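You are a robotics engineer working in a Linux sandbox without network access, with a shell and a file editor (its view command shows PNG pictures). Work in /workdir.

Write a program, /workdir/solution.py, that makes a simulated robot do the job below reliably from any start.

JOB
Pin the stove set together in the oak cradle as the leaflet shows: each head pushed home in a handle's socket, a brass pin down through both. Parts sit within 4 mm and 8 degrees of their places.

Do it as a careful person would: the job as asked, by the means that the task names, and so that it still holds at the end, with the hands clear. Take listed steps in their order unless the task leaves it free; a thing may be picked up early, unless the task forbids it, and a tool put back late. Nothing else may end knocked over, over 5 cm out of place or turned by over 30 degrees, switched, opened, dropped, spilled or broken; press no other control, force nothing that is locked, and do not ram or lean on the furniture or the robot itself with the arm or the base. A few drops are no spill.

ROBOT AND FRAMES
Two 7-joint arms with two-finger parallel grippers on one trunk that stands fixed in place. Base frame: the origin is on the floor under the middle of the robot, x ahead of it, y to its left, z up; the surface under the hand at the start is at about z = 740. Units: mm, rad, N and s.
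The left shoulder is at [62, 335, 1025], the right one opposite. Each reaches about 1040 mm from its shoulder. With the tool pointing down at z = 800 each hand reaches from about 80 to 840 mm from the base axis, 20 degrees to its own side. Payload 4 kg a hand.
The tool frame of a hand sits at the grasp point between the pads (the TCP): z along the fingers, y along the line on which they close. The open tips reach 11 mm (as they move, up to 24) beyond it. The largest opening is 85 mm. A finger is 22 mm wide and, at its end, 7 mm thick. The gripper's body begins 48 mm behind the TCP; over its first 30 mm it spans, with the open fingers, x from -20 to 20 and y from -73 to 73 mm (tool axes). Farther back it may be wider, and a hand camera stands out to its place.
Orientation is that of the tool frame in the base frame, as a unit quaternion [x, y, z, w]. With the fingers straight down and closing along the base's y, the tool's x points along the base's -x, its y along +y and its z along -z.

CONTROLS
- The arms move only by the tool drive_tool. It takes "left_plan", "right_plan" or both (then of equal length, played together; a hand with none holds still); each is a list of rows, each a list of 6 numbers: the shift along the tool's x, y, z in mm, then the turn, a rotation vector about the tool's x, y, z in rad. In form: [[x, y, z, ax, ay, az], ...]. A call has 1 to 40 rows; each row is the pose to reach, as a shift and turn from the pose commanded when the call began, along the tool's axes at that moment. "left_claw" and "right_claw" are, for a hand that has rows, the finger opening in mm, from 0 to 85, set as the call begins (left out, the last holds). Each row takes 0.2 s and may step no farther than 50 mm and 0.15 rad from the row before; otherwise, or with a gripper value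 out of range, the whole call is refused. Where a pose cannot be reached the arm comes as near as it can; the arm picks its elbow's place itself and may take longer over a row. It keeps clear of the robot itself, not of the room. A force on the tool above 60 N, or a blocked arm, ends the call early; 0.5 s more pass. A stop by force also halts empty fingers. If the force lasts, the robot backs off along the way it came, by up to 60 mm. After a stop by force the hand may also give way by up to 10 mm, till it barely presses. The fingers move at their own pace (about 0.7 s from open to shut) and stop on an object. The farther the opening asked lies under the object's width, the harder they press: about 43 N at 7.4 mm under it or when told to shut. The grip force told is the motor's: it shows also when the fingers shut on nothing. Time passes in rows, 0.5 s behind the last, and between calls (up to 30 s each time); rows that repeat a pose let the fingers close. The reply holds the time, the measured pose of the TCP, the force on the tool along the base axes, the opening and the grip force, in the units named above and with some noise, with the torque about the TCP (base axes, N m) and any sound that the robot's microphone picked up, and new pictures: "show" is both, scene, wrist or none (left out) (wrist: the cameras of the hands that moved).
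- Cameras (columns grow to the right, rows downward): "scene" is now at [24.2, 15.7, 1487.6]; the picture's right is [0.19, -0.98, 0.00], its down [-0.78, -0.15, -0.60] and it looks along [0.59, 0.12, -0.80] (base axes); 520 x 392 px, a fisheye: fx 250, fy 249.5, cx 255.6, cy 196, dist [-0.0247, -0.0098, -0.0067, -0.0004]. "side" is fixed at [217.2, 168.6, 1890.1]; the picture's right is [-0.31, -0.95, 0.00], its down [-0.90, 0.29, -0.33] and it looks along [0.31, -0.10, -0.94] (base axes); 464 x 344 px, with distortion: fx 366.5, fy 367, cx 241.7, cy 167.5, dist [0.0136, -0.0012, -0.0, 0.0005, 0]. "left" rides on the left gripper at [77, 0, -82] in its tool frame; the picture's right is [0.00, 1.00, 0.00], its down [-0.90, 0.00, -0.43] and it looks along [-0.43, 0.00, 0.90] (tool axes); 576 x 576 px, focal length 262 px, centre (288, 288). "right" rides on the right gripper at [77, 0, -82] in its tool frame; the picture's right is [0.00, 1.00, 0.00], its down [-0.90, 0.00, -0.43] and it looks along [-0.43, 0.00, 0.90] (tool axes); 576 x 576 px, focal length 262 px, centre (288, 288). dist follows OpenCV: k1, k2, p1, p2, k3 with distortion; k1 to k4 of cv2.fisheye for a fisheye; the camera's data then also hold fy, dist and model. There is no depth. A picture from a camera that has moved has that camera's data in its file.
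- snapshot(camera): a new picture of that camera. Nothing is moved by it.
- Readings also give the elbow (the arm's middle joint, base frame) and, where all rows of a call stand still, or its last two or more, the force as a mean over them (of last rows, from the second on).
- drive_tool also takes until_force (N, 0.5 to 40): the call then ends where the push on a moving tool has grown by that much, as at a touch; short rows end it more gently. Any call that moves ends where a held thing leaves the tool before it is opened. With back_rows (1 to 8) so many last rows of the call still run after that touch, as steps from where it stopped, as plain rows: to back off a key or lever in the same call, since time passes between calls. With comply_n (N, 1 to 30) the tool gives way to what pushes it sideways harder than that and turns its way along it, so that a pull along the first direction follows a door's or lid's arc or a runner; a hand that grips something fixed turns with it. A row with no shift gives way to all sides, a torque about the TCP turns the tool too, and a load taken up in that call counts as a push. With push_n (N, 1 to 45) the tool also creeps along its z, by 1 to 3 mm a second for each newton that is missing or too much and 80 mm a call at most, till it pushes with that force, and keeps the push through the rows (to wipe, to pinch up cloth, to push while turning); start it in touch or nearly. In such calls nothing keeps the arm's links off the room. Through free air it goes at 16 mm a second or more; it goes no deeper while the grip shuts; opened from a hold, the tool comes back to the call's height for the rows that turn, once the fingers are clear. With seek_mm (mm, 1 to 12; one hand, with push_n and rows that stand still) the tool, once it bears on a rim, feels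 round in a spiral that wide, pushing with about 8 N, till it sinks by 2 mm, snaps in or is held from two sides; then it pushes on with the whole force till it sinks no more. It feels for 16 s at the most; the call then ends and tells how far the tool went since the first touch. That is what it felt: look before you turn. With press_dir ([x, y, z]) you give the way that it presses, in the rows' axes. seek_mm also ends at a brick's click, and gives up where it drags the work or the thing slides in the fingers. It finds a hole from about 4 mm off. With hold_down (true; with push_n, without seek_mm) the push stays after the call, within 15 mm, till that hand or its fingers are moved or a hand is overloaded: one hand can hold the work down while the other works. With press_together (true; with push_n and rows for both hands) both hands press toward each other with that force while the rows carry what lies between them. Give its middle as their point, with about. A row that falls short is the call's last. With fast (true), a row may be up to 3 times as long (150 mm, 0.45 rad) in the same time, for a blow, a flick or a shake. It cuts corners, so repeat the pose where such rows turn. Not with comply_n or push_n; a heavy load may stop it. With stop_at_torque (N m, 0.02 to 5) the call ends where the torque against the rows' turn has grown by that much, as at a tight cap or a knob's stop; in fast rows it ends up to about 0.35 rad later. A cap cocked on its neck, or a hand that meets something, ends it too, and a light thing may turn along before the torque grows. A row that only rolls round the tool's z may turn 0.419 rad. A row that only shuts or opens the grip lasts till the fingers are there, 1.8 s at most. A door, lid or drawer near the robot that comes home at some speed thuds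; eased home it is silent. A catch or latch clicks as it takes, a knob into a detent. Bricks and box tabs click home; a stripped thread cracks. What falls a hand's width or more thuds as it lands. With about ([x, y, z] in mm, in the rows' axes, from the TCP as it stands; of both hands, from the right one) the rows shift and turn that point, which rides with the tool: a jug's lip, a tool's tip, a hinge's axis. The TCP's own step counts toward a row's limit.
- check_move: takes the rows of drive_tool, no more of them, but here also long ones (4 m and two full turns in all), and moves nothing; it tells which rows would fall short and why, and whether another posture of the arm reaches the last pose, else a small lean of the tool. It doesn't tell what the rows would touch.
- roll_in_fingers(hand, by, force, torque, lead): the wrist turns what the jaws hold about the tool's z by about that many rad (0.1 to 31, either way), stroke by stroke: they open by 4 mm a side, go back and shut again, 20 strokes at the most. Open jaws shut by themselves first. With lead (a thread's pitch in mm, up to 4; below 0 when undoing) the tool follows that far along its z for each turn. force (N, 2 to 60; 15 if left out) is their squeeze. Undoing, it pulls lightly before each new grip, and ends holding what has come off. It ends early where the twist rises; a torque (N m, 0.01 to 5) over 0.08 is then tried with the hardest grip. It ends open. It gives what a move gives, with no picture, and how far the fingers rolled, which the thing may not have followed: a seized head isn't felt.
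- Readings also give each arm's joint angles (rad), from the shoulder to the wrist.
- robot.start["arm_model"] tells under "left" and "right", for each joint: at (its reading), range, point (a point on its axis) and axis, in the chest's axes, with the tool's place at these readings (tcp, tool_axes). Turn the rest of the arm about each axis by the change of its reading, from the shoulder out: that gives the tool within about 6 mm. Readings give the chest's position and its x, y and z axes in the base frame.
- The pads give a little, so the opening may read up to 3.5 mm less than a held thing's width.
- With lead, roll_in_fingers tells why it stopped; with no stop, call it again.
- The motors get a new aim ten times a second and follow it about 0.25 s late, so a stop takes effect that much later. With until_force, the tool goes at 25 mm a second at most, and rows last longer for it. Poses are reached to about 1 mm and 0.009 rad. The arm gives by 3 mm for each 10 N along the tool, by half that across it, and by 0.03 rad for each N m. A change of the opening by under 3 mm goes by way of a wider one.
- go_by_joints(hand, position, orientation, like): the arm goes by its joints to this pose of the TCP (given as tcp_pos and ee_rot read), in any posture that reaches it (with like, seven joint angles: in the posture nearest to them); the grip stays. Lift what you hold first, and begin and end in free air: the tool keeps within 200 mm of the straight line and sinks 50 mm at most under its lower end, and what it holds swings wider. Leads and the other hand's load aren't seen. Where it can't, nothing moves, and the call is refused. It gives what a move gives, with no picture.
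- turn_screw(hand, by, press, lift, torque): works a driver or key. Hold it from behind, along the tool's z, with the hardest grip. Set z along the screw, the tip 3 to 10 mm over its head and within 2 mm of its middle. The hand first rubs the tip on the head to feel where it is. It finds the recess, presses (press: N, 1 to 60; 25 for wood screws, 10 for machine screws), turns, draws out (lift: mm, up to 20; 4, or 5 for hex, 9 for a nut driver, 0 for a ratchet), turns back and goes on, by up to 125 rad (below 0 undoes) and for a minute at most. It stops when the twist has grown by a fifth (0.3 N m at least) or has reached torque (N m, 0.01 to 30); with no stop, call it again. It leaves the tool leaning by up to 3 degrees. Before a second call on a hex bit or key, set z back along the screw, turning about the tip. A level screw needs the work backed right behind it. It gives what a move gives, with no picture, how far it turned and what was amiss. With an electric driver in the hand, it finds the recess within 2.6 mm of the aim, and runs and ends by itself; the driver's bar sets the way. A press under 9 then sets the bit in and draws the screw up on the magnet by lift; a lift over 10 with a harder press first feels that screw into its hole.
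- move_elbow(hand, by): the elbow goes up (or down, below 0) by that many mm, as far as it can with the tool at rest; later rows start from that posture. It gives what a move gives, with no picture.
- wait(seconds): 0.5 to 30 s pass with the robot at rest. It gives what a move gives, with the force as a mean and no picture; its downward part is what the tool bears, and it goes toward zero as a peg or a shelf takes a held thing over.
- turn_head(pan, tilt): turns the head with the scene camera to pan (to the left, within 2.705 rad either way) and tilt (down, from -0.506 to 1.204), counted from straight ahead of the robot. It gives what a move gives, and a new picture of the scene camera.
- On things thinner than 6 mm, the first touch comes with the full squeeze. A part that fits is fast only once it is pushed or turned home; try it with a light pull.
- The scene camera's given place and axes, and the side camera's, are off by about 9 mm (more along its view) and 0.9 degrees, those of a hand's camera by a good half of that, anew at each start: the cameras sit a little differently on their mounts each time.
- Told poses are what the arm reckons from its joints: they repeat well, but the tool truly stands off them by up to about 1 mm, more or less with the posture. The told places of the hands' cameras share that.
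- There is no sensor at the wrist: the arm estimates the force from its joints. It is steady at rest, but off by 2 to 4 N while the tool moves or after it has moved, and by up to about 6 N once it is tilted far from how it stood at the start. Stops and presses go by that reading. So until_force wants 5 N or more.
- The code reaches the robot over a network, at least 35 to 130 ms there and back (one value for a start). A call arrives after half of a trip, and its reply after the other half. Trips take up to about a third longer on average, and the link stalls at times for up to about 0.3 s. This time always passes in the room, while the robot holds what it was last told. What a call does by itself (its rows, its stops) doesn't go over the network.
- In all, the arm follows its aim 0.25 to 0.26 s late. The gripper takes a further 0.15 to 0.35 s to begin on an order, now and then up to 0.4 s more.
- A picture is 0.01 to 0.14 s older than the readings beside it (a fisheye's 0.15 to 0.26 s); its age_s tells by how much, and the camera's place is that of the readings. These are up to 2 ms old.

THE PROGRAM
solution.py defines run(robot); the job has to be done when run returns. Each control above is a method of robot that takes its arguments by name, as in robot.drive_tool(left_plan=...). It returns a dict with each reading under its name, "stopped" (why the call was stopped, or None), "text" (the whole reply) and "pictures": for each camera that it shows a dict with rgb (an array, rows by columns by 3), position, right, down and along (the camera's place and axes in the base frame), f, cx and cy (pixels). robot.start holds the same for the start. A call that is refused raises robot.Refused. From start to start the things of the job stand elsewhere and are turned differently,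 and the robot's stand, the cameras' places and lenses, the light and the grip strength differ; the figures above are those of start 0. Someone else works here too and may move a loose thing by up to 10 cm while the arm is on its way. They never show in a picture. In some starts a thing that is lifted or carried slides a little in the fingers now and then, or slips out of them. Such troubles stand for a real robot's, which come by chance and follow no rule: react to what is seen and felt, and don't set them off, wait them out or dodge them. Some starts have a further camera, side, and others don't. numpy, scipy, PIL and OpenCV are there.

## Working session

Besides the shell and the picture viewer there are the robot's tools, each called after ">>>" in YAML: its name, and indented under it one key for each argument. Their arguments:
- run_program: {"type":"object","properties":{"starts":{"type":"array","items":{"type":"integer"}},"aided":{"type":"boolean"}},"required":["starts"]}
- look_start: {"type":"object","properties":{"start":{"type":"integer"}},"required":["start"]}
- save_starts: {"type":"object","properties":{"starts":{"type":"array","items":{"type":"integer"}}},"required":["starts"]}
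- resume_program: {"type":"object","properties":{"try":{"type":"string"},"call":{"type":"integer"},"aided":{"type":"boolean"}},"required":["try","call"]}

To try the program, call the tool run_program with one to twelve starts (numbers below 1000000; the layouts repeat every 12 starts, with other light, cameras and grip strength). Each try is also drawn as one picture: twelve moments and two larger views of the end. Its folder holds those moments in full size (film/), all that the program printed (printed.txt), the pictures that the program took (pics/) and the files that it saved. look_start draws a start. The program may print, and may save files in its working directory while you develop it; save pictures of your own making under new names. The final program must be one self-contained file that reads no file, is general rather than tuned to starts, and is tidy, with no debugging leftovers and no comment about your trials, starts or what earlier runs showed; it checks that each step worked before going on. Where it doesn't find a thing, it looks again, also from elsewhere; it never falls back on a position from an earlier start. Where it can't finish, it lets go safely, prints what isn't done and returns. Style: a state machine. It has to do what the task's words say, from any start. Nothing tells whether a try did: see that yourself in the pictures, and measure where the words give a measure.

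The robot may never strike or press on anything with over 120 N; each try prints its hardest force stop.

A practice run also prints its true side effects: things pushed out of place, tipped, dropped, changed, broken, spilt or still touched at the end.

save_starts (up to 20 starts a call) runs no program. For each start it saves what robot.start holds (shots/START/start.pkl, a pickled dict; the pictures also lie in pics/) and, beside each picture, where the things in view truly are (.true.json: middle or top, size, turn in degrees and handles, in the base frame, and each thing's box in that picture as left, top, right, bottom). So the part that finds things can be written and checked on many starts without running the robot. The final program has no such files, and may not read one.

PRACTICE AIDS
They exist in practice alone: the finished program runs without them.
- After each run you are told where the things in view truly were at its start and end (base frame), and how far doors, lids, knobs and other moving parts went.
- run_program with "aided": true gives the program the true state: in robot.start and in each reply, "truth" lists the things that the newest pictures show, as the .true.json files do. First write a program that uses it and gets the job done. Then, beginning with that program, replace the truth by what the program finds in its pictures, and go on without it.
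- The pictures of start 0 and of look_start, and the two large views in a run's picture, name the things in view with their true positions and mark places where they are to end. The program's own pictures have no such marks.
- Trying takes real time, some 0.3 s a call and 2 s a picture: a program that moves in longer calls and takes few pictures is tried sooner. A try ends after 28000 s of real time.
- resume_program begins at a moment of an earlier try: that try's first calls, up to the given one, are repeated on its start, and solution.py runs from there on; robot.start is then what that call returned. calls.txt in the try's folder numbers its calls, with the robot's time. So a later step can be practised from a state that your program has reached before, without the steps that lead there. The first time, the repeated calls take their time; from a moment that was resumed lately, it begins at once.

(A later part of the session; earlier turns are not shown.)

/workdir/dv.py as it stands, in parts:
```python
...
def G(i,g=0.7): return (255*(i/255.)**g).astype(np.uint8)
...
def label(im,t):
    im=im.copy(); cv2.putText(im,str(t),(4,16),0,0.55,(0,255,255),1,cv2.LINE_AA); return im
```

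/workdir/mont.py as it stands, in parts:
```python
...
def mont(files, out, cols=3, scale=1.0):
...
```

```bash
cd /workdir && cat src/00_head.py src/10_geometry.py src/20_shapes.py src/30_models.py
```

```text
import cv2
import numpy as np
from scipy.spatial import ConvexHull
from scipy.spatial.transform import Rotation

# ---------------------------------------------------------------- geometry

EX, EY, EZ = np.eye(3)


def unit(v):
    v = np.asarray(v, float)
    return v / np.maximum(np.linalg.norm(v, axis=-1, keepdims=True), 1e-9)


def turn(axis, degrees):
    return Rotation.from_rotvec(unit(axis) * np.radians(degrees)).as_matrix()


def frame(position=(0, 0, 0), rotation=np.eye(3)):
    pose = np.eye(4)
    pose[:3, :3], pose[:3, 3] = rotation, position
    return pose


def twist(six):
    """The pose that a shift (mm) and a rotation vector (rad) describe."""
    return frame(six[:3], Rotation.from_rotvec(six[3:6]).as_matrix())


def untwist(pose):
    return np.r_[pose[:3, 3], Rotation.from_matrix(pose[:3, :3]).as_rotvec()]


def inverse(pose):
    return frame(-pose[:3, :3].T @ pose[:3, 3], pose[:3, :3].T)


def apply(pose, points):
    return np.asarray(points, float) @ pose[:3, :3].T + pose[:3, 3]


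def shifted(pose, by):
    return frame(by) @ pose


def heading(vector):
    return np.degrees(np.arctan2(vector[1], vector[0]))


def wrap(degrees):
    return (degrees + 180.0) % 360.0 - 180.0


def angle_between(a, b):
    return np.degrees(np.arccos(np.clip(unit(a) @ unit(b), -1, 1)))


def gap(a, b):
    """Distance (mm) and angle (degrees) between two poses."""
    six = untwist(inverse(a) @ b)
    return np.linalg.norm(six[:3]), np.degrees(np.linalg.norm(six[3:]))


# ---------------------------------------------------------------- shapes

class Shape:
    """A rigid body made of lofts, with the edges that a camera can see on it."""

    def __init__(self, spacing=3.0):
        self.spacing = spacing
        self.edges = np.zeros((0, 13))     # point, direction, two face normals, crease flag
        self.pieces = []                   # corners of the convex pieces
        self.planes = []

    def _edge(self, a, b, normal_a, normal_b, crease):
        length = np.linalg.norm(b - a)
        if length < 0.3:
            return
        count = max(1, int(length / self.spacing + 0.37))
        points = a + np.outer((np.arange(count) + 0.5) / count, b - a)
        rest = np.r_[unit(b - a), normal_a, normal_b, crease]
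        self.edges = np.vstack([self.edges, np.c_[points, np.tile(rest, (count, 1))]])

    def loft(self, sections, ends=(True, True), edges=True):
        """Add the solid that runs through a row of convex cross sections."""
        s = np.asarray(sections, float)
        count = s.shape[1]
        ahead = np.roll(s, -1, axis=1)
        middles = s.mean(axis=1)
        normals = unit(np.cross(ahead[1:] - s[:-1], s[1:] - ahead[:-1]))
        outward = (s[1:] + ahead[:-1]) / 2 - (middles[1:] + middles[:-1])[:, None] / 2
        normals *= np.sign((normals * outward).sum(-1).sum(-1))[:, None, None]
        caps = []
        for ring, away in ((s[0], middles[0] - middles[1]), (s[-1], middles[-1] - middles[-2])):
            normal = unit(np.cross(ring[1] - ring[0], ring[2] - ring[1]))
            caps.append(np.tile(normal * np.sign(normal @ away), (count, 1)))
        faces = np.concatenate([caps[:1], normals, caps[1:]])
        for i in range(len(s)):
            if i:
                corners = s[i - 1:i + 1].reshape(-1, 3)
                self.pieces.append(corners)
                self.planes.append(np.unique(ConvexHull(corners).equations.round(3), axis=0))
            rim = edges and (0 < i < len(s) - 1 or ends[i > 0])
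            for j in range(count):
                if rim:
                    a, b = faces[i, j], faces[i + 1, j]
                    self._edge(s[i, j], ahead[i, j], a, b, a @ b < 0.85)
                if i and edges:
                    a, b = faces[i, j - 1], faces[i, j]
                    self._edge(s[i - 1, j], s[i, j], a, b, a @ b < 0.85 and count < 8)
        return self

    def box(self, xs, ys, zs, **options):
        ring = [(ys[0], zs[0]), (ys[1], zs[0]), (ys[1], zs[1]), (ys[0], zs[1])]
        return self.loft([[(x, y, z) for y, z in ring] for x in xs], **options)

    def rod(self, profile, pose=np.eye(4), sides=24, **options):
        """A round solid along x; the profile lists (x, radius) or (x, half width, half height)."""
        a = 2 * np.pi * np.arange(sides) / sides
        rings = [np.c_[np.full(sides, p[0]), p[1] * np.cos(a), p[-1] * np.sin(a)] for p in profile]
        return self.loft(apply(pose, rings), **options)

    def tube(self, path, radii, **options):
        """A round wire bent along a level path."""
        path = np.asarray(path, float)
        across = unit(np.cross(EZ, np.gradient(path, axis=0)))
        a = 2 * np.pi * np.arange(10) / 10
        return self.loft([p + r * (np.outer(np.cos(a), n) + np.outer(np.sin(a), EZ))
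                          for p, n, r in zip(path, across, radii)], **options)

    def mark(self, points, normals):
        """A closed outline drawn on the surface, such as the rim of a hole."""
        normals = np.broadcast_to(normals, np.shape(points))
        for i in range(len(points)):
            normal = unit(normals[i - 1] + normals[i])
            self._edge(points[i - 1], points[i], normal, normal, True)
        return self

    def hides(self, eye, points, grown=-0.2):
        """Which of the points lie behind or inside this body, as seen from the eye."""
        hidden = np.zeros(len(points), bool)
        rays = eye - points
        for planes in self.planes:
            height = points @ planes[:, :3].T + planes[:, 3] - grown
            rate = rays @ planes[:, :3].T
            crossing = -height / np.where(np.abs(rate) < 1e-9, -1e-9, rate)
            enters = np.where(rate < 1e-9, crossing, 0).max(axis=1).clip(0)
            leaves = np.where(rate >= 1e-9, crossing, 1).min(axis=1).clip(None, 1)
            hidden |= enters < leaves
        return hidden

    def visible_edges(self, eye):
        """Indices of the edge points that show from the eye."""
        e = self.edges
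        rays = eye - e[:, :3]
        first, second = (e[:, 6:9] * rays).sum(1) > 0, (e[:, 9:12] * rays).sum(1) > 0
        index = np.flatnonzero((first != second) | (first & (e[:, 12] > 0)))
        lifted = e[index, :3] + 0.3 * unit(e[index, 6:9] + e[index, 9:12])
        return index[~self.hides(eye, lifted)]

    def clearance(self, points):
        """A lower bound of each point's distance from the body; below 0 inside it."""
        return np.min([(points @ p[:, :3].T + p[:, 3]).max(axis=1) for p in self.planes], axis=0)


def circle(centre, radius, count=12):
    a = 2 * np.pi * np.arange(count) / count
    return np.asarray(centre, float) + radius * np.c_[np.cos(a), np.sin(a), 0 * a]


def cross_holes(shape, x, rim, radius):
    """Mark both rims of an upright hole through a rod that lies along x."""
    for side in (1, -1):
        points = rim + x * EX
        points[:, 2] = side * np.sqrt(radius ** 2 - points[:, 1] ** 2)
        shape.mark(points, unit(points * (0, 1, 1)))


# ---------------------------------------------------------------- the things
# A part's frame sits in its pin hole, x toward the end that is joined, z up.
# The cradle's frame sits on the table under the middle lane's pin, y toward the heads.

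LANE_X = {"broom": 104.4, "shovel": 0.0, "poker": -83.1}
AXIS_HEIGHT = 46.0
SOCKET_RADIUS = 15.5
MOUTH_X = 20.4
RING_X = -190.0
PLUG_END = 18.2
PIN_LENGTH = 53.0
PIN_HEAD = 15.0
UPRIGHT = frame(rotation=turn(EY, -90))


def make_cradle():
    s = Shape(4.0).box((-113, 147), (-219, 146), (0, 11.9))
    rests = {"broom": (34, 33.7), "shovel": (29.9, 33.8), "poker": (15.8, 40.0)}
    for lane, x in LANE_X.items():
        s.box((x - 20.8, x + 20.8), (-211.5, -176.7), (11.9, 41.8))
        s.rod([(41.8, 11.4), (49.4, 11.4), (56.6, 7.1)], frame((x, -189.7, 0)) @ UPRIGHT, sides=16)
        for ys in ((-18.9, -7.1), (7.1, 18.9)):
            s.box((x - 16.8, x + 16.8), ys, (11.9, 30.5), ends=(False, False))
            post = ((16.8, 11.9), (25.4, 11.9), (25.4, 51.7), (20.6, 51.7), (16.8, 46.5))
            for side in (1, -1):
                s.loft([[(x + side * a, y, z) for a, z in post] for y in ys])
        half, top = rests[lane]
        rest = ((95.2, 11.9), (139.2, 11.9), (139.2, top - 3.7), (131.6, top), (95.2, top))
        s.loft([[(a, y, z) for y, z in rest] for a in (x - half, x + half)])
    for x in (-40.8, 52.1):
        for y in (-149.3, 61.0):
            s.mark(circle((x, y, 12.9), 4.8), EZ)
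    return s


def make_handle():
    s = Shape().rod([(MOUTH_X, 15.6), (-18.3, 15.6), (-28.2, 13.6), (-43, 7.2)], ends=(True, False))
    for xs in ((-107, -43), (-176, -157)):
        s.box(xs, (-5.8, 5.8), (-5.8, 5.8), ends=(False, False))
    s.rod([(-157, 7.8), (-107, 7.8)], sides=12, ends=(False, False))
    s.tube(circle((RING_X, 0, 0), 16.5, 16)[1:], [4.0] * 15, ends=(False, False))
    s.mark(circle((0, 0, MOUTH_X), 13.4, 16)[:, [2, 0, 1]], EX)
    cross_holes(s, 0, circle((0, 0, 0), 2.9), 15.6)
    return s


def make_plug():
    s = Shape().rod([(PLUG_END, 9.4), (15.4, 12), (-21.3, 12), (-28.8, 7.3)])
    cross_holes(s, 0, circle((0, 0, 0), 3.1), 12)
    return s


def make_poker():
    s = make_plug()
    s.loft([[(x, -w, -w), (x, w, -w), (x, w, w), (x, -w, w)]
            for x, w in ((-28.8, 5.5), (-141.6, 5.5), (-170, 1.8))], ends=(False, True))
    hook = [(-133.5, 5, 0), (-133.5, 15.4, 0), (-128.7, 24.5, 0), (-121.2, 30, 0), (-109.6, 32.2, 0)]
    return s.tube(hook, [3.5, 3.6, 3.2, 2.8, 1.3], ends=(False, True))


def make_shovel():
    s = make_plug().box((-67.1, -28.8), (-6.5, 6.5), (-6.5, 6.5), ends=(False, False))
    return s.loft([[(x, -w, -11.7), (x, w, -11.7), (x, w, z), (x, -w, z)]
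                   for x, w, z in ((-67.1, 33.4, 9.7), (-129, 38.8, 2.6), (-166.7, 42.1, -10.5))])


def make_broom():
    s = Shape().rod([(17.2, 11.2), (14.9, 12), (-35, 12), (-50, 14.4, 12), (-67, 20.1, 12),
                     (-86, 26.8, 11), (-125, 37.8, 10.4), (-173, 49, 9.8)])
    rim = 3.1 * np.array([(1, 1, 0), (1, 0, 0), (1, -1, 0), (0, -1, 0),
                          (-1, -1, 0), (-1, 0, 0), (-1, 1, 0), (0, 1, 0)])
    cross_holes(s, 0, rim, 12)
    band = circle((0, 0, 0), 12.3, 16)[:, [2, 0, 1]]
    for x in (13.8, 9.4, -11.2, -15.6, -27.2, -31.6):
        s.mark(band + x * EX, unit(band))
    return s


def make_pin():
    """The pin's frame sits in the middle of its head, x toward the point."""
    return Shape(2.0).rod([(-7.5, 4.6), (-4.8, 6.5), (5.5, 6.5), (7.5, 4.6), (7.55, 2.5),
                           (40.0, 2.5), (45.5, 0.8)], sides=16)


def finger_reach(opening):
    """How far the pads' ends stand beyond the TCP."""
    return np.interp(opening, [0, 12, 24, 40, 60, 85], [21.0, 20.8, 20.2, 18.4, 15.0, 8.7])


def make_pads(opening):
    s, tip = Shape(2.0), finger_reach(opening)
    for side in (1, -1):
        s.box((-11, 11), sorted((side * opening / 2, side * (opening / 2 + 6.5))), (tip - 37.5, tip))
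    return s
```

```bash
cd /workdir && cat src/50_arm.py dev_tail.py exp_common.py e1.py
```

```text
# ---------------------------------------------------------------- the arms

TOOL_DOWN = np.diag([-1.0, 1.0, -1.0])
CAMERA_IN_TOOL = frame((77, 0, -82), turn(EY, -25.55) @ turn(EZ, 90))


def tool_rotation(yaw, lean=0.0, toward=0.0):
    """Fingers down and turned by yaw, then leaning their tips toward a compass direction."""
    return turn(turn(EZ, toward) @ EY, -lean) @ turn(EZ, yaw) @ TOOL_DOWN


class Kinematics:
    """The arm as shoulder, elbow and wrist, with the elbow kept high."""

    def __init__(self, model, chest):
        points, axes = np.array(model["point"], float), unit(model["axis"])
        tcp, tool = np.array(model["tcp"], float), np.array(model["tool_axes"], float).T
        for j, angle in enumerate(model["at"]):
            back = Rotation.from_rotvec(-axes[j] * angle).as_matrix()
            points[j + 1:] = (points[j + 1:] - points[j]) @ back.T + points[j]
            axes[j + 1:] = axes[j + 1:] @ back.T
            tcp, tool = back @ (tcp - points[j]) + points[j], back @ tool
        self.signs = np.sign(axes.sum(axis=1))
        self.tool = tool
        self.shoulder = np.r_[points[0, :2], points[1, 2]] + chest
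        self.lengths = np.diff([points[1, 2], points[3, 2], points[5, 2], tcp[2]])
        self.limits = np.array(model["range"], float)
        self.inward = -np.sign(self.shoulder[1])

    def wrist(self, pose):
        return pose[:3, 3] - self.lengths[2] * pose[:3, 2]

    def slack(self, pose):
        """How many mm the arm could still stretch at this pose."""
        return self.lengths[:2].sum() - np.linalg.norm(self.wrist(pose) - self.shoulder)

    def forward(self, joints):
        """The tool's pose and the elbow's place."""
        rotation, places = np.eye(3), [self.shoulder]
        for j, angle in enumerate(np.degrees(joints) * self.signs):
            rotation = rotation @ turn(EY if j % 2 else EZ, angle)
            if j % 2:
                places.append(places[-1] + self.lengths[j // 2] * rotation[:, 2])
        return frame(places[3], rotation @ self.tool), places[1]

    def posture(self, pose, swivels=(0, 12, -8, 25, 40)):
        """Joint angles that reach the pose with some room to spare, or None."""
        upper, fore = self.lengths[:2]
        line = self.wrist(pose) - self.shoulder
        span = np.linalg.norm(line)
        if not abs(upper - fore) + 100 < span < upper + fore - 6:
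            return None
        ahead = line / span
        along = (upper ** 2 - fore ** 2 + span ** 2) / (2 * span)
        up = unit(EZ - ahead[2] * ahead)
        for swivel in np.radians(swivels):
            side = np.cos(swivel) * up + np.sin(swivel) * self.inward * np.cross(up, ahead)
            elbow = along * ahead + np.sqrt(upper ** 2 - along ** 2) * side
            rotation, angles = np.eye(3), []
            for limb in (elbow / upper, (line - elbow) / fore, pose[:3, 2]):
                local = limb @ rotation
                a, b = np.arctan2(local[1], local[0]), np.arccos(np.clip(local[2], -1, 1))
                ca, sa, cb, sb = np.cos(a), np.sin(a), np.cos(b), np.sin(b)
                rotation = rotation @ [[ca * cb, -sa, ca * sb], [sa * cb, ca, sa * sb], [-sb, 0, cb]]
                angles += [a, b]
            rest = rotation.T @ pose[:3, :3] @ self.tool.T
            joints = np.r_[angles, np.arctan2(rest[1, 0], rest[0, 0])] * self.signs
            room = np.minimum(joints - self.limits[:, 0], self.limits[:, 1] - joints)
            if room.min() > 0.08 and joints[5] > 0.3 and abs(joints[4]) < 1.7:
                return joints
        return None


def between(a, b, share, extra_turn=0.0):
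    """A pose on the way from a to b: a straight line, a turn about the vertical and a tilt."""
    change = b[:3, :3] @ a[:3, :3].T
    quat = Rotation.from_matrix(change).as_quat()
    yaw = wrap(np.degrees(2 * np.arctan2(quat[2], quat[3])))
    tilt = Rotation.from_matrix(turn(EZ, -yaw) @ change).as_rotvec()
    rotation = turn(EZ, (yaw + extra_turn) * share) @ Rotation.from_rotvec(tilt * share).as_matrix()
    return frame(a[:3, 3] + share * (b[:3, 3] - a[:3, 3]), rotation @ a[:3, :3])


def way(a, b, step, angle_step, extra_turn=0.0):
    """Poses from a to b that start and end gently, at most so many mm and degrees apart."""
    piece = gap(a, between(a, b, 0.05, extra_turn))
    needed = 20 * max(piece[0] / step, piece[1] / angle_step)
    count = int(np.ceil(needed)) + (2 if needed > 2 else 0) or 1
    steps = np.minimum(np.minimum(np.arange(count), np.arange(count)[::-1]) + 1.0, 3)
    if needed <= 2:
        steps[:] = 1
    return [between(a, b, share, extra_turn) for share in np.cumsum(steps) / steps.sum()]


class Arm:
    """One arm with its hand: moves in the base frame and keeps the latest readings."""

    def __init__(self, robot, side):
        self.robot, self.side = robot, side
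        self.reading = robot.start
        self.kinematics = Kinematics(robot.start["arm_model"][side], robot.start["chest position"])
        self.aim = self.pose
        self.mount = CAMERA_IN_TOOL.copy()

    def read(self, name):
        return np.array(self.reading[f"{self.side}_{name}"], float)

    @property
    def pose(self):
        return frame(self.read("tcp_pos"), Rotation.from_quat(self.read("ee_rot")).as_matrix())

    @property
    def opening(self):
        return float(self.read("grip_width"))

    @property
    def force(self):
        steady = f"{self.side}_mean force" in self.reading
        return self.read("mean force" if steady else "ft_force")

    def rows(self, poses):
        back = inverse(self.aim)
        return [untwist(back @ pose).round(5).tolist() for pose in poses]

    def follow(self, poses, opening=None, **options):
        """Run through the poses; returns why the hand stopped short, or None."""
        while poses:
            turned = np.cumsum([gap(a, b)[1] for a, b in zip([self.aim] + poses, poses[:40])])
            count = int(np.sum(turned < 175))
            batch, poses = poses[:count], poses[count:]
            call = {f"{self.side}_plan": self.rows(batch), **options}
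            if opening is not None:
                call[f"{self.side}_claw"], opening = float(opening), None
            self.reading = self.robot.drive_tool(**call)
            distance, angle = gap(self.pose, batch[-1])
            if self.reading["stopped"] or distance > 12 or angle > 5:
                self.aim = self.pose
                return self.reading["stopped"] or "fell short"
            self.aim = batch[-1]
        return None

    def move(self, pose, step=40.0, angle_step=7.5, rest=1, **options):
        return self.follow(way(self.aim, pose, step, angle_step) + [pose] * rest, **options)

    def grip(self, opening):
        return self.follow([self.aim] * 3, opening)

    def swing(self, pose, joints):
        """Go by the joints; returns why the hand stopped short, or None."""
        self.reading = self.robot.go_by_joints(
            hand=self.side, position=pose[:3, 3].tolist(), like=np.asarray(joints).tolist(),
            orientation=Rotation.from_matrix(pose[:3, :3]).as_quat().tolist())
        self.aim = self.pose if self.reading["stopped"] else pose
        return self.reading["stopped"]



# ---- development logging
import pickle as _pk
class Logged:
    def __init__(s,r): s._r=r; s.start=r.start; s.log=[]; s.n=0
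    def __getattr__(s,k):
        f=getattr(s._r,k)
        if k=='Refused' or not callable(f): return f
        def call(**a):
            s.n+=1; r=f(**a); s.log.append((s.n,k,a,r)); return r
        return call
def st(a,tag):
    r=a.reading; e=untwist(inverse(a.aim)@a.pose)
    print('#%d %-10s %s p%s err %s %.1fdeg F%s w%.1f g%.0f j%s el%s %s'%(a.robot.n,tag,a.side[0],a.pose[:3,3].round(1).tolist(),(a.pose[:3,3]-a.aim[:3,3]).round(1).tolist(),np.degrees(np.linalg.norm(e[3:])),a.force.round(1).tolist(),a.opening,a.read('grasp_force'),a.read('joint angles').round(1).tolist(),a.read('elbow').round().astype(int).tolist(),r['stopped'] or ''),r['text'].split('head pan')[-1].split('\n')[1:] or '')
def jgo(a,pose):
    q=a.kinematics.posture(pose)
    if q is None: print('NO POSTURE',a.kinematics.slack(pose)); raise SystemExit
    a.swing(pose,q)
def snap(a): return a.robot.snapshot(camera=a.side)
def grasp(x,depth,pitch=0,roll=0,flip=1,width=12):
    """tool pose in the part's frame"""
    R=turn(EX,roll)@turn(EY,-pitch)@turn(EZ,180 if flip>0 else 0)@TOOL_DOWN
    return frame(np.array([x,0,0])-R[:,2]*(finger_reach(width)-depth),R)
def truth(r,name): return [(t['centre'],t['yaw'],t['tilt']) for t in r.get('truth',[]) if name in t['name']]
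def run(robot):
    robot=Logged(robot)
    try: exp(robot)
    finally: _pk.dump(robot.log,open('log.pkl','wb'))
def exp(robot):
    L,R=Arm(robot,'left'),Arm(robot,'right'); C=frame((638.1,88.9,740))
    jgo(L,frame((450,380,950),tool_rotation(90))); st(L,'park')
    # finger tips against the table
    jgo(R,frame((420,-150,800),tool_rotation(180))); R.grip(12); st(R,'above')
    R.move(shifted(R.aim,(0,0,-28))); st(R,'near')
    R.move(shifted(R.aim,(0,0,-20)),step=1.5,until_force=6); st(R,'touch'); R.follow([R.aim]*3); st(R,'still'); R.move(shifted(R.aim,(0,0,30))); st(R,'up')
    R.move(shifted(R.aim,(0,0,80)))
    H=[(604,-382,-5),(677,-272,-6),(696,-196,2)]
    for (x,y,yaw),lane,pitch,roll in zip(H,('broom','shovel','poker'),(5,10,0),(12,0,0)):
        P=frame((x,y,751),turn(EZ,yaw+180)@turn(EY,-3.3))@frame((95,0,0))
        g=grasp(-80,7,pitch,0,-1); T=P@g
        jgo(R,shifted(T,(0,0,90))); R.grip(36); st(R,'hover'); snap(R)
        R.move(shifted(T,(0,0,0)),step=15); st(R,'down'); snap(R)
        R.grip(0); st(R,'shut'); snap(R)
        R.move(shifted(T,(0,0,90)),step=20); R.grip(0); st(R,'lift'); snap(R)
        seat=C@frame((LANE_X[lane],0,46),turn(EZ,90)@turn(EX,-roll)); D=seat@g
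        R.move(shifted(D,(0,0,45)),step=30); st(R,'over %.0f'%R.kinematics.slack(R.aim)); snap(R)
        R.move(shifted(D,(0,0,15)),step=10); st(R,'lower'); snap(R)
        R.move(shifted(D,(0,0,-4)),step=2,until_force=7); st(R,'seat %.1f'%D[2,3]); snap(R)
        R.grip(30); st(R,'open'); snap(R)
        R.move(shifted(R.aim,(-30,0,70))); st(R,'away'); print(truth(snap(R),'handle'))
```

>>> run_program:
  starts: [0]
  aided: true

```text
start 0: the program ran to its end; ended at 96 s after 68 calls; force stops 0; side effects: none; picture: runs/004_start0/film.png
truly, at the start (base frame, mm): socket handle middle [696.0, -196.0, 751.0], turned 2.0 degrees; poker head middle [433.0, 380.0, 749.0], turned -72.0 degrees; brass pin middle [512.0, -226.0, 770.0], turned -90.0 degrees; socket handle middle [677.0, -272.0, 751.0], turned -6.0 degrees; shovel head middle [629.0, 377.0, 752.0], turned -86.0 degrees; brass pin middle [512.0, -269.0, 771.0], turned -90.0 degrees; socket handle middle [604.0, -382.0, 751.0], turned -5.0 degrees; stove broom head middle [802.0, 537.0, 752.0], turned -87.0 degrees; brass pin middle [513.0, -314.0, 771.0], turned -90.0 degrees
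truly, at the end (base frame, mm): socket handle middle [555.0, -6.0, 786.0], turned -90.0 degrees; poker head middle [433.0, 380.0, 749.0], turned -72.0 degrees; brass pin middle [512.0, -226.0, 770.0], turned -90.0 degrees; socket handle middle [638.0, -6.0, 786.0], turned -90.0 degrees; shovel head middle [629.0, 377.0, 752.0], turned -86.0 degrees; brass pin middle [512.0, -269.0, 771.0], turned -90.0 degrees; socket handle middle [743.0, -5.0, 786.0], turned -90.0 degrees; stove broom head middle [802.0, 537.0, 752.0], turned -87.0 degrees; brass pin middle [513.0, -314.0, 771.0], turned -90.0 degrees; stove set leaflet middle [929.0, 60.0, 873.0], turned -90.0 degrees
asked; the commanded pose now lies on the row's line, as far along as the tool got ["stopped in row 12 (right hand): the force on the tool changed by as much as was asked; the commanded pose now lies on the row's line, as far along as the tool got"]
#45 open       r p[638.3, 6.5, 800.1] err [0.0, 0.0, 0.0] 0.0deg F[-0.2, -0.2, 0.1] w30.4 g0 j[0.6, 1.0, 0.2, 1.0, -0.4, 1.1, -1.8] el[372, -145, 1239]  
#47 away       r p[608.1, 6.9, 870.8] err [-0.2, 0.4, 0.7] 0.1deg F[-1.4, 0.7, 1.9] w30.4 g0 j[0.6, 0.9, 0.3, 1.1, -0.4, 1.1, -1.8] el[335, -153, 1290]  
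[([696.0, -196.0, 751.0], 2.0, 3), ([638.0, -6.0, 786.0], -90.0, 0), ([743.0, -5.0, 786.0], -90.0, 0)]
#50 hover      r p[682.1, -196.7, 855.8] err [0.3, -0.2, 0.2] 0.3deg F[0.2, 1.0, 1.9] w36.5 g0 j[0.2, 1.0, -0.0, 0.9, 0.0, 1.3, -0.2] el[407, -265, 1255]  
#52 down       r p[681.4, -196.9, 765.6] err [-0.4, -0.4, -0.0] 0.2deg F[-1.1, 0.9, 1.2] w36.5 g0 j[0.2, 1.1, -0.0, 1.0, 0.0, 1.2, -0.2] el[427, -261, 1218]  
#54 shut       r p[682.2, -196.9, 765.5] err [0.4, -0.4, -0.1] 0.3deg F[-1.4, 1.4, 1.4] w12.2 g43 j[0.2, 1.1, -0.0, 0.9, 0.0, 1.2, -0.2] el[427, -261, 1218]  
#57 lift       r p[681.6, -196.8, 855.8] err [-0.2, -0.3, 0.2] 0.2deg F[-1.0, 0.1, -2.9] w12.2 g43 j[0.2, 1.0, -0.0, 0.9, 0.0, 1.3, -0.2] el[406, -265, 1255]  
#59 over 121   r p[555.5, 8.5, 844.3] err [0.5, -0.4, -0.5] 0.2deg F[0.9, -0.5, -3.3] w12.2 g43 j[0.8, 0.9, 0.4, 1.2, -0.3, 1.1, -2.0] el[297, -107, 1292]  
#61 lower      r p[555.2, 8.8, 814.2] err [0.2, -0.1, -0.6] 0.2deg F[-0.5, 2.0, -0.5] w12.2 g42 j[0.8, 0.9, 0.4, 1.2, -0.3, 1.1, -2.0] el[305, -101, 1279]  
#63 seat 799.8 r p[554.5, 8.6, 799.2] err [0.0, 0.0, 0.0] 0.0deg F[-1.1, 0.5, -1.7] w12.2 g43 j[0.8, 0.9, 0.4, 1.2, -0.3, 1.0, -2.0] el[308, -97, 1273] stopped in row 13 (right hand): the force on the tool changed by as much as was asked; the commanded pose now lies on the row's line, as far along as the tool got ["stopped in row 13 (right hand): the force on the tool changed by as much as was asked; the commanded pose now lies on the row's line, as far along as the tool got"]
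#65 open       r p[554.5, 8.5, 799.2] err [0.0, -0.1, 0.0] 0.0deg F[-1.2, 0.4, 0.7] w30.4 g0 j[0.8, 0.9, 0.3, 1.2, -0.3, 1.0, -2.0] el[308, -98, 1273]  
#67 away       r p[525.0, 9.0, 869.4] err [0.5, 0.4, 0.2] 0.2deg F[-0.2, 2.3, 2.6] w30.4 g0 j[0.8, 0.8, 0.4, 1.3, -0.3, 1.1, -2.0] el[270, -113, 1318]  
[([555.0, -6.0, 786.0], -90.0, 0), ([638.0, -6.0, 786.0], -90.0, 0), ([743.0, -5.0, 786.0], -90.0, 0)]
```

```bash
cd /workdir && cut -c1-200 runs/004_start0/printed.txt | head -44; ls runs/004_start0 runs/004_start0/pics | head -50
```

```text
#1 park       l p[450.1, 380.5, 950.1] err [0.1, 0.5, 0.1] 0.2deg F[-1.0, -1.8, -0.1] w85.1 g0 j[-0.1, 0.3, 0.0, 1.8, -0.0, 1.0, 1.7] el[185, 349, 1426]  
#3 above      r p[420.0, -150.6, 800.4] err [0.0, -0.6, 0.4] 0.3deg F[-0.4, 0.5, 1.4] w12.2 g0 j[0.5, 0.6, 0.0, 2.0, 0.0, 0.6, -0.5] el[271, -231, 1375]  
#4 near       r p[419.7, -150.2, 771.8] err [-0.3, -0.2, -0.2] 0.3deg F[-0.7, 0.6, 1.5] w12.2 g0 j[0.5, 0.7, 0.0, 2.0, 0.0, 0.5, -0.5] el[291, -221, 1359]  
#5 touch      r p[420.4, -149.7, 764.4] err [0.0, 0.0, 0.0] 0.0deg F[-1.4, -0.2, 2.0] w12.2 g0 j[0.5, 0.7, 0.0, 2.0, 0.0, 0.5, -0.5] el[296, -218, 1354] stopped in row 9 (right hand): the force on the
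#6 still      r p[420.3, -149.7, 764.4] err [-0.1, 0.0, 0.0] 0.0deg F[-1.4, -0.1, 1.9] w12.2 g0 j[0.5, 0.7, 0.0, 2.0, 0.0, 0.5, -0.5] el[296, -218, 1354]  
#7 up         r p[420.0, -150.3, 794.1] err [-0.4, -0.6, -0.3] 0.1deg F[-0.8, 1.4, 2.1] w12.2 g0 j[0.5, 0.6, 0.0, 2.0, 0.0, 0.6, -0.5] el[276, -229, 1372]  
#10 hover      r p[591.1, -380.9, 856.0] err [0.0, -0.0, 0.5] 0.1deg F[-1.4, -0.2, 2.5] w35.8 g0 j[-0.1, 0.8, 0.0, 1.3, -0.0, 1.2, 0.0] el[362, -362, 1316]  
#12 down       r p[591.0, -380.7, 765.1] err [-0.1, 0.2, -0.4] 0.1deg F[-0.8, 0.8, 0.9] w35.8 g0 j[-0.1, 0.9, 0.0, 1.3, -0.0, 1.0, 0.0] el[397, -365, 1275]  
#14 shut       r p[590.9, -380.6, 765.7] err [-0.2, 0.3, 0.2] 0.2deg F[-0.8, 0.9, 1.8] w12.2 g42 j[-0.1, 0.9, 0.0, 1.3, -0.0, 1.0, 0.0] el[396, -365, 1275]  
#17 lift       r p[590.9, -381.1, 855.4] err [-0.2, -0.2, -0.1] 0.1deg F[-0.9, -1.0, -2.8] w12.2 g43 j[-0.1, 0.8, 0.0, 1.3, -0.0, 1.2, 0.0] el[362, -362, 1316]  
#19 over 35    r p[739.2, 7.8, 843.9] err [-0.4, 0.1, -0.5] 0.4deg F[-1.6, 0.1, -3.7] w12.2 g43 j[0.6, 1.1, 0.4, 0.6, -0.4, 1.2, -1.9] el[386, -129, 1200]  
#21 lower      r p[739.1, 7.8, 814.6] err [-0.5, 0.1, 0.2] 0.2deg F[-2.7, 0.9, -2.4] w12.2 g42 j[0.6, 1.2, 0.4, 0.7, -0.4, 1.1, -1.9] el[389, -125, 1189]  
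#23 seat 799.4 r p[739.2, 7.7, 801.2] err [0.0, 0.0, 0.0] 0.0deg F[-1.9, 1.1, -0.3] w12.2 g43 j[0.6, 1.2, 0.4, 0.7, -0.4, 1.1, -1.9] el[391, -122, 1180] stopped in row 12 (right hand): the force on th
#25 open       r p[740.4, 7.2, 801.2] err [1.2, -0.5, 0.0] 0.7deg F[-1.6, 1.9, 1.2] w30.4 g0 j[0.6, 1.2, 0.4, 0.7, -0.4, 1.1, -1.9] el[390, -123, 1184]  
#27 away       r p[709.6, 6.1, 870.7] err [0.4, -1.6, -0.5] 0.9deg F[-1.6, 1.3, 2.6] w30.4 g0 j[0.6, 1.0, 0.4, 0.8, -0.4, 1.1, -1.9] el[357, -127, 1243]  
[([696.0, -196.0, 751.0], 2.0, 3), ([677.0, -272.0, 751.0], -6.0, 3), ([743.0, -5.0, 786.0], -90.0, 0)]
#30 hover      r p[665.5, -271.2, 855.3] err [0.2, -0.4, 0.0] 0.3deg F[0.6, 2.4, 2.2] w36.5 g0 j[0.1, 1.1, 0.0, 0.7, -0.1, 1.6, -0.2] el[430, -305, 1225]  
#32 down       r p[665.6, -271.1, 765.1] err [0.3, -0.3, -0.2] 0.3deg F[-1.2, 1.9, 2.9] w35.8 g0 j[0.1, 1.2, 0.0, 0.8, -0.1, 1.4, -0.2] el[447, -303, 1189]  
#34 shut       r p[665.6, -271.2, 766.1] err [0.3, -0.4, 0.8] 0.3deg F[-1.0, 1.6, 3.6] w12.2 g43 j[0.1, 1.2, 0.0, 0.8, -0.1, 1.4, -0.2] el[447, -303, 1189]  
#37 lift       r p[665.3, -270.7, 854.9] err [0.0, 0.1, -0.4] 0.3deg F[0.2, 0.7, -0.1] w12.2 g43 j[0.1, 1.1, 0.0, 0.7, -0.1, 1.6, -0.2] el[429, -305, 1225]  
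#39 over 80    r p[637.9, 6.5, 844.6] err [-0.2, -0.0, 0.0] 0.1deg F[-1.0, 0.9, -1.6] w12.2 g44 j[0.6, 1.0, 0.3, 1.0, -0.4, 1.2, -1.8] el[361, -150, 1257]  
#41 lower      r p[637.7, 6.8, 814.6] err [-0.4, 0.3, 0.0] 0.1deg F[0.3, 0.9, -2.1] w12.2 g43 j[0.6, 1.0, 0.2, 1.0, -0.4, 1.1, -1.8] el[368, -147, 1246]  
#43 seat 799.6 r p[638.3, 6.5, 800.1] err [0.0, 0.0, 0.0] 0.0deg F[-0.7, -1.1, -0.9] w12.2 g43 j[0.6, 1.0, 0.2, 1.0, -0.4, 1.1, -1.8] el[371, -145, 1239] stopped in row 12 (right hand): the force on t
#45 open       r p[638.3, 6.5, 800.1] err [0.0, 0.0, 0.0] 0.0deg F[-0.2, -0.2, 0.1] w30.4 g0 j[0.6, 1.0, 0.2, 1.0, -0.4, 1.1, -1.8] el[372, -145, 1239]  
#47 away       r p[608.1, 6.9, 870.8] err [-0.2, 0.4, 0.7] 0.1deg F[-1.4, 0.7, 1.9] w30.4 g0 j[0.6, 0.9, 0.3, 1.1, -0.4, 1.1, -1.8] el[335, -153, 1290]  
[([696.0, -196.0, 751.0], 2.0, 3), ([638.0, -6.0, 786.0], -90.0, 0), ([743.0, -5.0, 786.0], -90.0, 0)]
#50 hover      r p[682.1, -196.7, 855.8] err [0.3, -0.2, 0.2] 0.3deg F[0.2, 1.0, 1.9] w36.5 g0 j[0.2, 1.0, -0.0, 0.9, 0.0, 1.3, -0.2] el[407, -265, 1255]  
#52 down       r p[681.4, -196.9, 765.6] err [-0.4, -0.4, -0.0] 0.2deg F[-1.1, 0.9, 1.2] w36.5 g0 j[0.2, 1.1, -0.0, 1.0, 0.0, 1.2, -0.2] el[427, -261, 1218]  
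#54 shut       r p[682.2, -196.9, 765.5] err [0.4, -0.4, -0.1] 0.3deg F[-1.4, 1.4, 1.4] w12.2 g43 j[0.2, 1.1, -0.0, 0.9, 0.0, 1.2, -0.2] el[427, -261, 1218]  
#57 lift       r p[681.6, -196.8, 855.8] err [-0.2, -0.3, 0.2] 0.2deg F[-1.0, 0.1, -2.9] w12.2 g43 j[0.2, 1.0, -0.0, 0.9, 0.0, 1.3, -0.2] el[406, -265, 1255]  
#59 over 121   r p[555.5, 8.5, 844.3] err [0.5, -0.4, -0.5] 0.2deg F[0.9, -0.5, -3.3] w12.2 g43 j[0.8, 0.9, 0.4, 1.2, -0.3, 1.1, -2.0] el[297, -107, 1292]  
#61 lower      r p[555.2, 8.8, 814.2] err [0.2, -0.1, -0.6] 0.2deg F[-0.5, 2.0, -0.5] w12.2 g42 j[0.8, 0.9, 0.4, 1.2, -0.3, 1.1, -2.0] el[305, -101, 1279]  
#63 seat 799.8 r p[554.5, 8.6, 799.2] err [0.0, 0.0, 0.0] 0.0deg F[-1.1, 0.5, -1.7] w12.2 g43 j[0.8, 0.9, 0.4, 1.2, -0.3, 1.0, -2.0] el[308, -97, 1273] stopped in row 13 (right hand): the force on the
#65 open       r p[554.5, 8.5, 799.2] err [0.0, -0.1, 0.0] 0.0deg F[-1.2, 0.4, 0.7] w30.4 g0 j[0.8, 0.9, 0.3, 1.2, -0.3, 1.0, -2.0] el[308, -98, 1273]  
#67 away       r p[525.0, 9.0, 869.4] err [0.5, 0.4, 0.2] 0.2deg F[-0.2, 2.3, 2.6] w30.4 g0 j[0.8, 0.8, 0.4, 1.3, -0.3, 1.1, -2.0] el[270, -113, 1318]  
[([555.0, -6.0, 786.0], -90.0, 0), ([638.0, -6.0, 786.0], -90.0, 0), ([743.0, -5.0, 786.0], -90.0, 0)]
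runs/004_start0:
calls.txt
film
film.png
log.pkl
pics
printed.txt
solution.py

runs/004_start0/pics:
000_left.json
000_left.png
000_right.json
000_right.png
000_scene.json
000_scene.png
000_side.json
000_side.png
014_right.json
014_right.png
016_right.json
016_right.png
019_right.json
019_right.png
022_right.json
022_right.png
025_right.json
025_right.png
027_right.json
027_right.png
029_right.json
029_right.png
032_right.json
032_right.png
034_right.json
034_right.png
038_right.json
038_right.png
040_right.json
040_right.png
043_right.json
043_right.png
046_right.json
046_right.png
049_right.json
049_right.png
051_right.json
051_right.png
053_right.json
053_right.png
```

View /workdir/runs/004_start0/film.png

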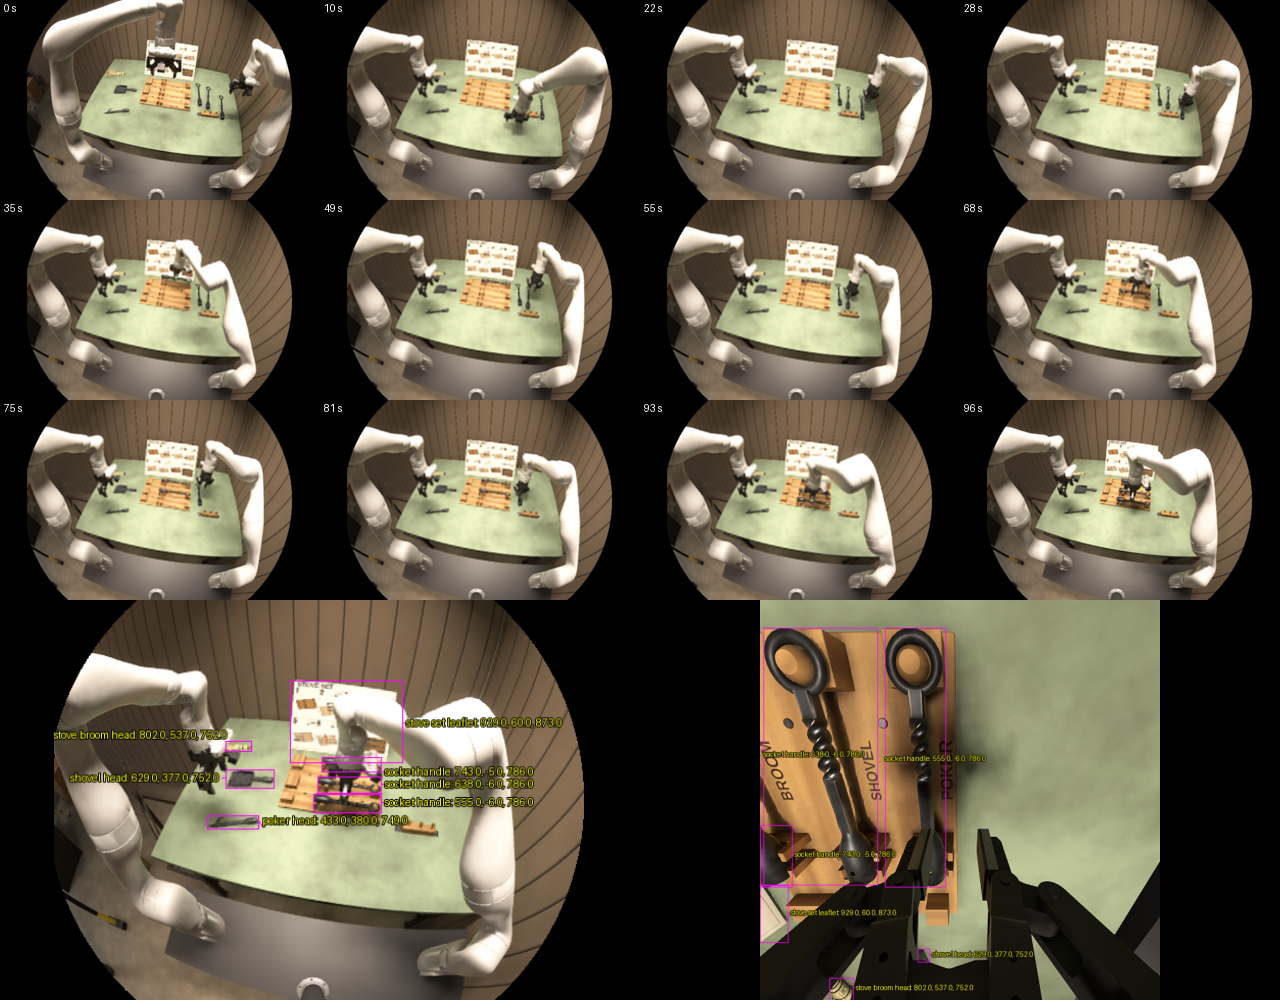

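```bash
cd /workdir && cat mont.py dv.py ofit.py | head -150; ls runs/004_start0/pics/*.png | xargs -n1 basename | tr '\n' ' '
```

```text
import sys, cv2, numpy as np
def mont(files, out, cols=3, scale=1.0):
    ims=[cv2.imread(f) if isinstance(f,str) else f for f in files]
    ims=[i if i is not None else np.zeros((10,10,3),np.uint8) for i in ims]
    h=max(i.shape[0] for i in ims); w=max(i.shape[1] for i in ims)
    rows=(len(ims)+cols-1)//cols
    M=np.zeros((rows*h,cols*w,3),np.uint8)
    for k,i in enumerate(ims):
        M[k//cols*h:k//cols*h+i.shape[0],k%cols*w:k%cols*w+i.shape[1]]=i
    if scale!=1: M=cv2.resize(M,None,fx=scale,fy=scale,interpolation=cv2.INTER_AREA if scale<1 else cv2.INTER_CUBIC)
    cv2.imwrite(out,M)
if __name__=='__main__':
    mont(sys.argv[4:],sys.argv[1],int(sys.argv[2]),float(sys.argv[3]))
import pickle, cv2, numpy as np
from mont import mont
def G(i,g=0.7): return (255*(i/255.)**g).astype(np.uint8)
def load(run): return pickle.load(open(f'runs/{run}/shots.pkl','rb'))
def bgr(s): return np.ascontiguousarray(s[2]['pictures'][s[1]]['rgb'][...,::-1])
def label(im,t):
    im=im.copy(); cv2.putText(im,str(t),(4,16),0,0.55,(0,255,255),1,cv2.LINE_AA); return im
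"""offline parametric model fitting"""
from dv import *; from geo import *
for f in ('00_head','10_geometry','20_shapes'): exec(open(f'src/{f}.py').read())
pic=lambda s:s[2]['pictures'][s[1]]
def fingermask(uv):
    u,v=uv.T
    return (u>3)&(u<572)&(v>3)&((v<332)|((v<470)&(u>210)&(u<372))|((v<400)&(np.abs(u-288)>160+(v-332)*1.3)))
def search(img,uv,nrm,R,sig=None):
    t=np.arange(-R-1,R+1.01,0.5); tan=nrm[:,::-1]*[1,-1]
    prof=0
    for o in (-1.2,0,1.2):
        m=(uv[:,None]+nrm[:,None]*t[None,:,None]+tan[:,None]*o).astype(np.float32)
        prof=prof+cv2.remap(img,m,None,cv2.INTER_CUBIC,borderMode=cv2.BORDER_REPLICATE)/3
    g=np.linalg.norm(prof[:,2:]-prof[:,:-2],axis=2); t=t[1:-1]
    br=np.linalg.norm(prof[:,1:-1],axis=2)
    pk=(g[:,1:-1]>=g[:,:-2])&(g[:,1:-1]>g[:,2:])
    st=(g/(br+40))[:,1:-1]
    sc=pk*np.minimum(st,0.12)*np.exp(-0.5*(t[1:-1]/(sig or R*0.7))**2)
    k=sc.argmax(1); i=np.arange(len(k))
    a,b,c=g[i,k],g[i,k+1],g[i,k+2]
    d=t[k+1]+0.25*(a-c)/np.minimum(a-2*b+c,-1e-6)
    w=np.clip((st[i,k]-0.015)/0.05,0,1)*pk[i,k]
    return np.where(w>0,d,0),w
def fit(build,par,free,shots,ranges=(5,4,3,2,2,1.5),prior={},mask=fingermask,verbose=True):
    """build(par)->(shape,pose); cameras corrected by par['L*'], par['R*']"""
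    def cam(s,par): k=s[1][0].upper(); return Cam(pic(s),np.array([par[k+str(j)] for j in range(7)])*[1,1,1,.001,.001,.001,.001])
    imgs=[cv2.GaussianBlur(pic(s)['rgb'].astype(np.float32),(0,0),0.5) for s in shots]
    p0=dict(par)
    for R in ranges:
        sh,T=build(par); P=apply(T,sh.edges[:,:3]); D=sh.edges[:,3:6]@T[:3,:3].T; obs=[]
        for s,im in zip(shots,imgs):
            c=cam(s,par); idx=sh.visible_edges(apply(inverse(T),c.c)); uv=c.proj(P[idx]); k=mask(uv); idx=idx[k]; uv=uv[k]
            if not len(idx): obs.append((idx,uv,uv,np.zeros(0),np.zeros(0))); continue
            tan=unit(c.proj(P[idx]+D[idx]*0.5)-uv); n=tan[:,::-1]*[1,-1]
            d,w=search(im,uv,n,R); obs.append((idx,uv,n,d,w))
        def disp(pp,P):
            return np.concatenate([((cam(s,pp).proj(P[o[0]])-o[1])*o[2]).sum(1) for s,o in zip(shots,obs)])
        J=[]
        for k in free:
            for eps in (1e-2,-1e-2):
                pp=dict(par); pp[k]+=eps
                if k[0] in 'LR' and k[1:].isdigit(): P2=P; break
                s2,T2=build(pp); P2=apply(T2,s2.edges[:,:3])
                if P2.shape==P.shape: break
            J.append(disp(pp,P2)/eps)
        J=np.array(J).T; d=np.concatenate([o[3] for o in obs]); w0=np.concatenate([o[4] for o in obs])
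        x=np.zeros(len(free)); pw=np.array([1/prior.get(k,3.)**2 for k in free]); off=np.array([p0[k]-par[k] for k in free])
        for it in range(10):
            e=d-J@x; w=w0/(1+(e/(0.25*R))**2)
            H=J.T@(J*w[:,None])+np.diag(pw); x=np.linalg.solve(H,J.T@(w*d)+pw*off)
        for k,v in zip(free,x): par[k]+=v
    if verbose:
        print('med|e| %.2f inl %.2f'%(np.median(np.abs(e[w0>0.5])),np.mean((np.abs(e)<1)&(w0>0.1))),' '.join('%s=%.2f'%(k,par[k]) for k in free))
    return par,[cam(s,par) for s in shots]
def overlay(sh,T,c,z=3,box=None,pad=12,size=None):
    idx=sh.visible_edges(apply(inverse(T),c.c)); uv=c.proj(apply(T,sh.edges[idx,:3]))
    if box is None:
        lo=np.clip(uv.min(0)-pad,0,575).astype(int); hi=np.clip(uv.max(0)+pad,0,575).astype(int); box=(*lo,*hi)
    if size: z=size/max(box[2]-box[0],box[3]-box[1])
    im=cv2.resize(G(c.rgb[box[1]:box[3],box[0]:box[2],::-1]),None,fx=z,fy=z,interpolation=cv2.INTER_CUBIC)
    for p in ((uv-box[:2]+0.5)*z-0.5): cv2.circle(im,tuple(np.round(p*16).astype(int)),14,(255,80,0),-1,cv2.LINE_AA,4)
    return im
def campar():
    x=np.load('cal0.npy'); p={}
    for k,o in (('L',0),('R',7)):
        for j in range(7): p[k+str(j)]=x[o+j]*(1 if j<3 else 1000)
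    return p
000_left.png 000_right.png 000_scene.png 000_side.png 014_right.png 016_right.png 019_right.png 022_right.png 025_right.png 027_right.png 029_right.png 032_right.png 034_right.png 038_right.png 040_right.png 043_right.png 046_right.png 049_right.png 051_right.png 053_right.png 056_right.png 058_right.png 062_right.png 064_right.png 067_right.png 070_right.png 073_right.png 075_right.png 078_right.png 080_right.png 082_right.png 
```

```bash
cd /workdir && python3 - <<'E'
from dv import *
fs=[14,16,19,22,25,27,29,32,34]
mont([label(G(cv2.imread('runs/004_start0/pics/%03d_right.png'%f)),f) for f in fs],'v/a.png',3,0.8)
E
cat runs/004_start0/calls.txt | head -12 | cut -c1-200
```

```text
1 2.9 s go_by_joints
2 10.1 s go_by_joints
3 12.2 s drive_tool
4 13.2 s drive_tool
5 15.6 s drive_tool
6 16.7 s drive_tool
7 17.7 s drive_tool
8 19.4 s drive_tool
9 21.8 s go_by_joints
10 23.5 s drive_tool
11 23.6 s snapshot
12 26.1 s drive_tool
```

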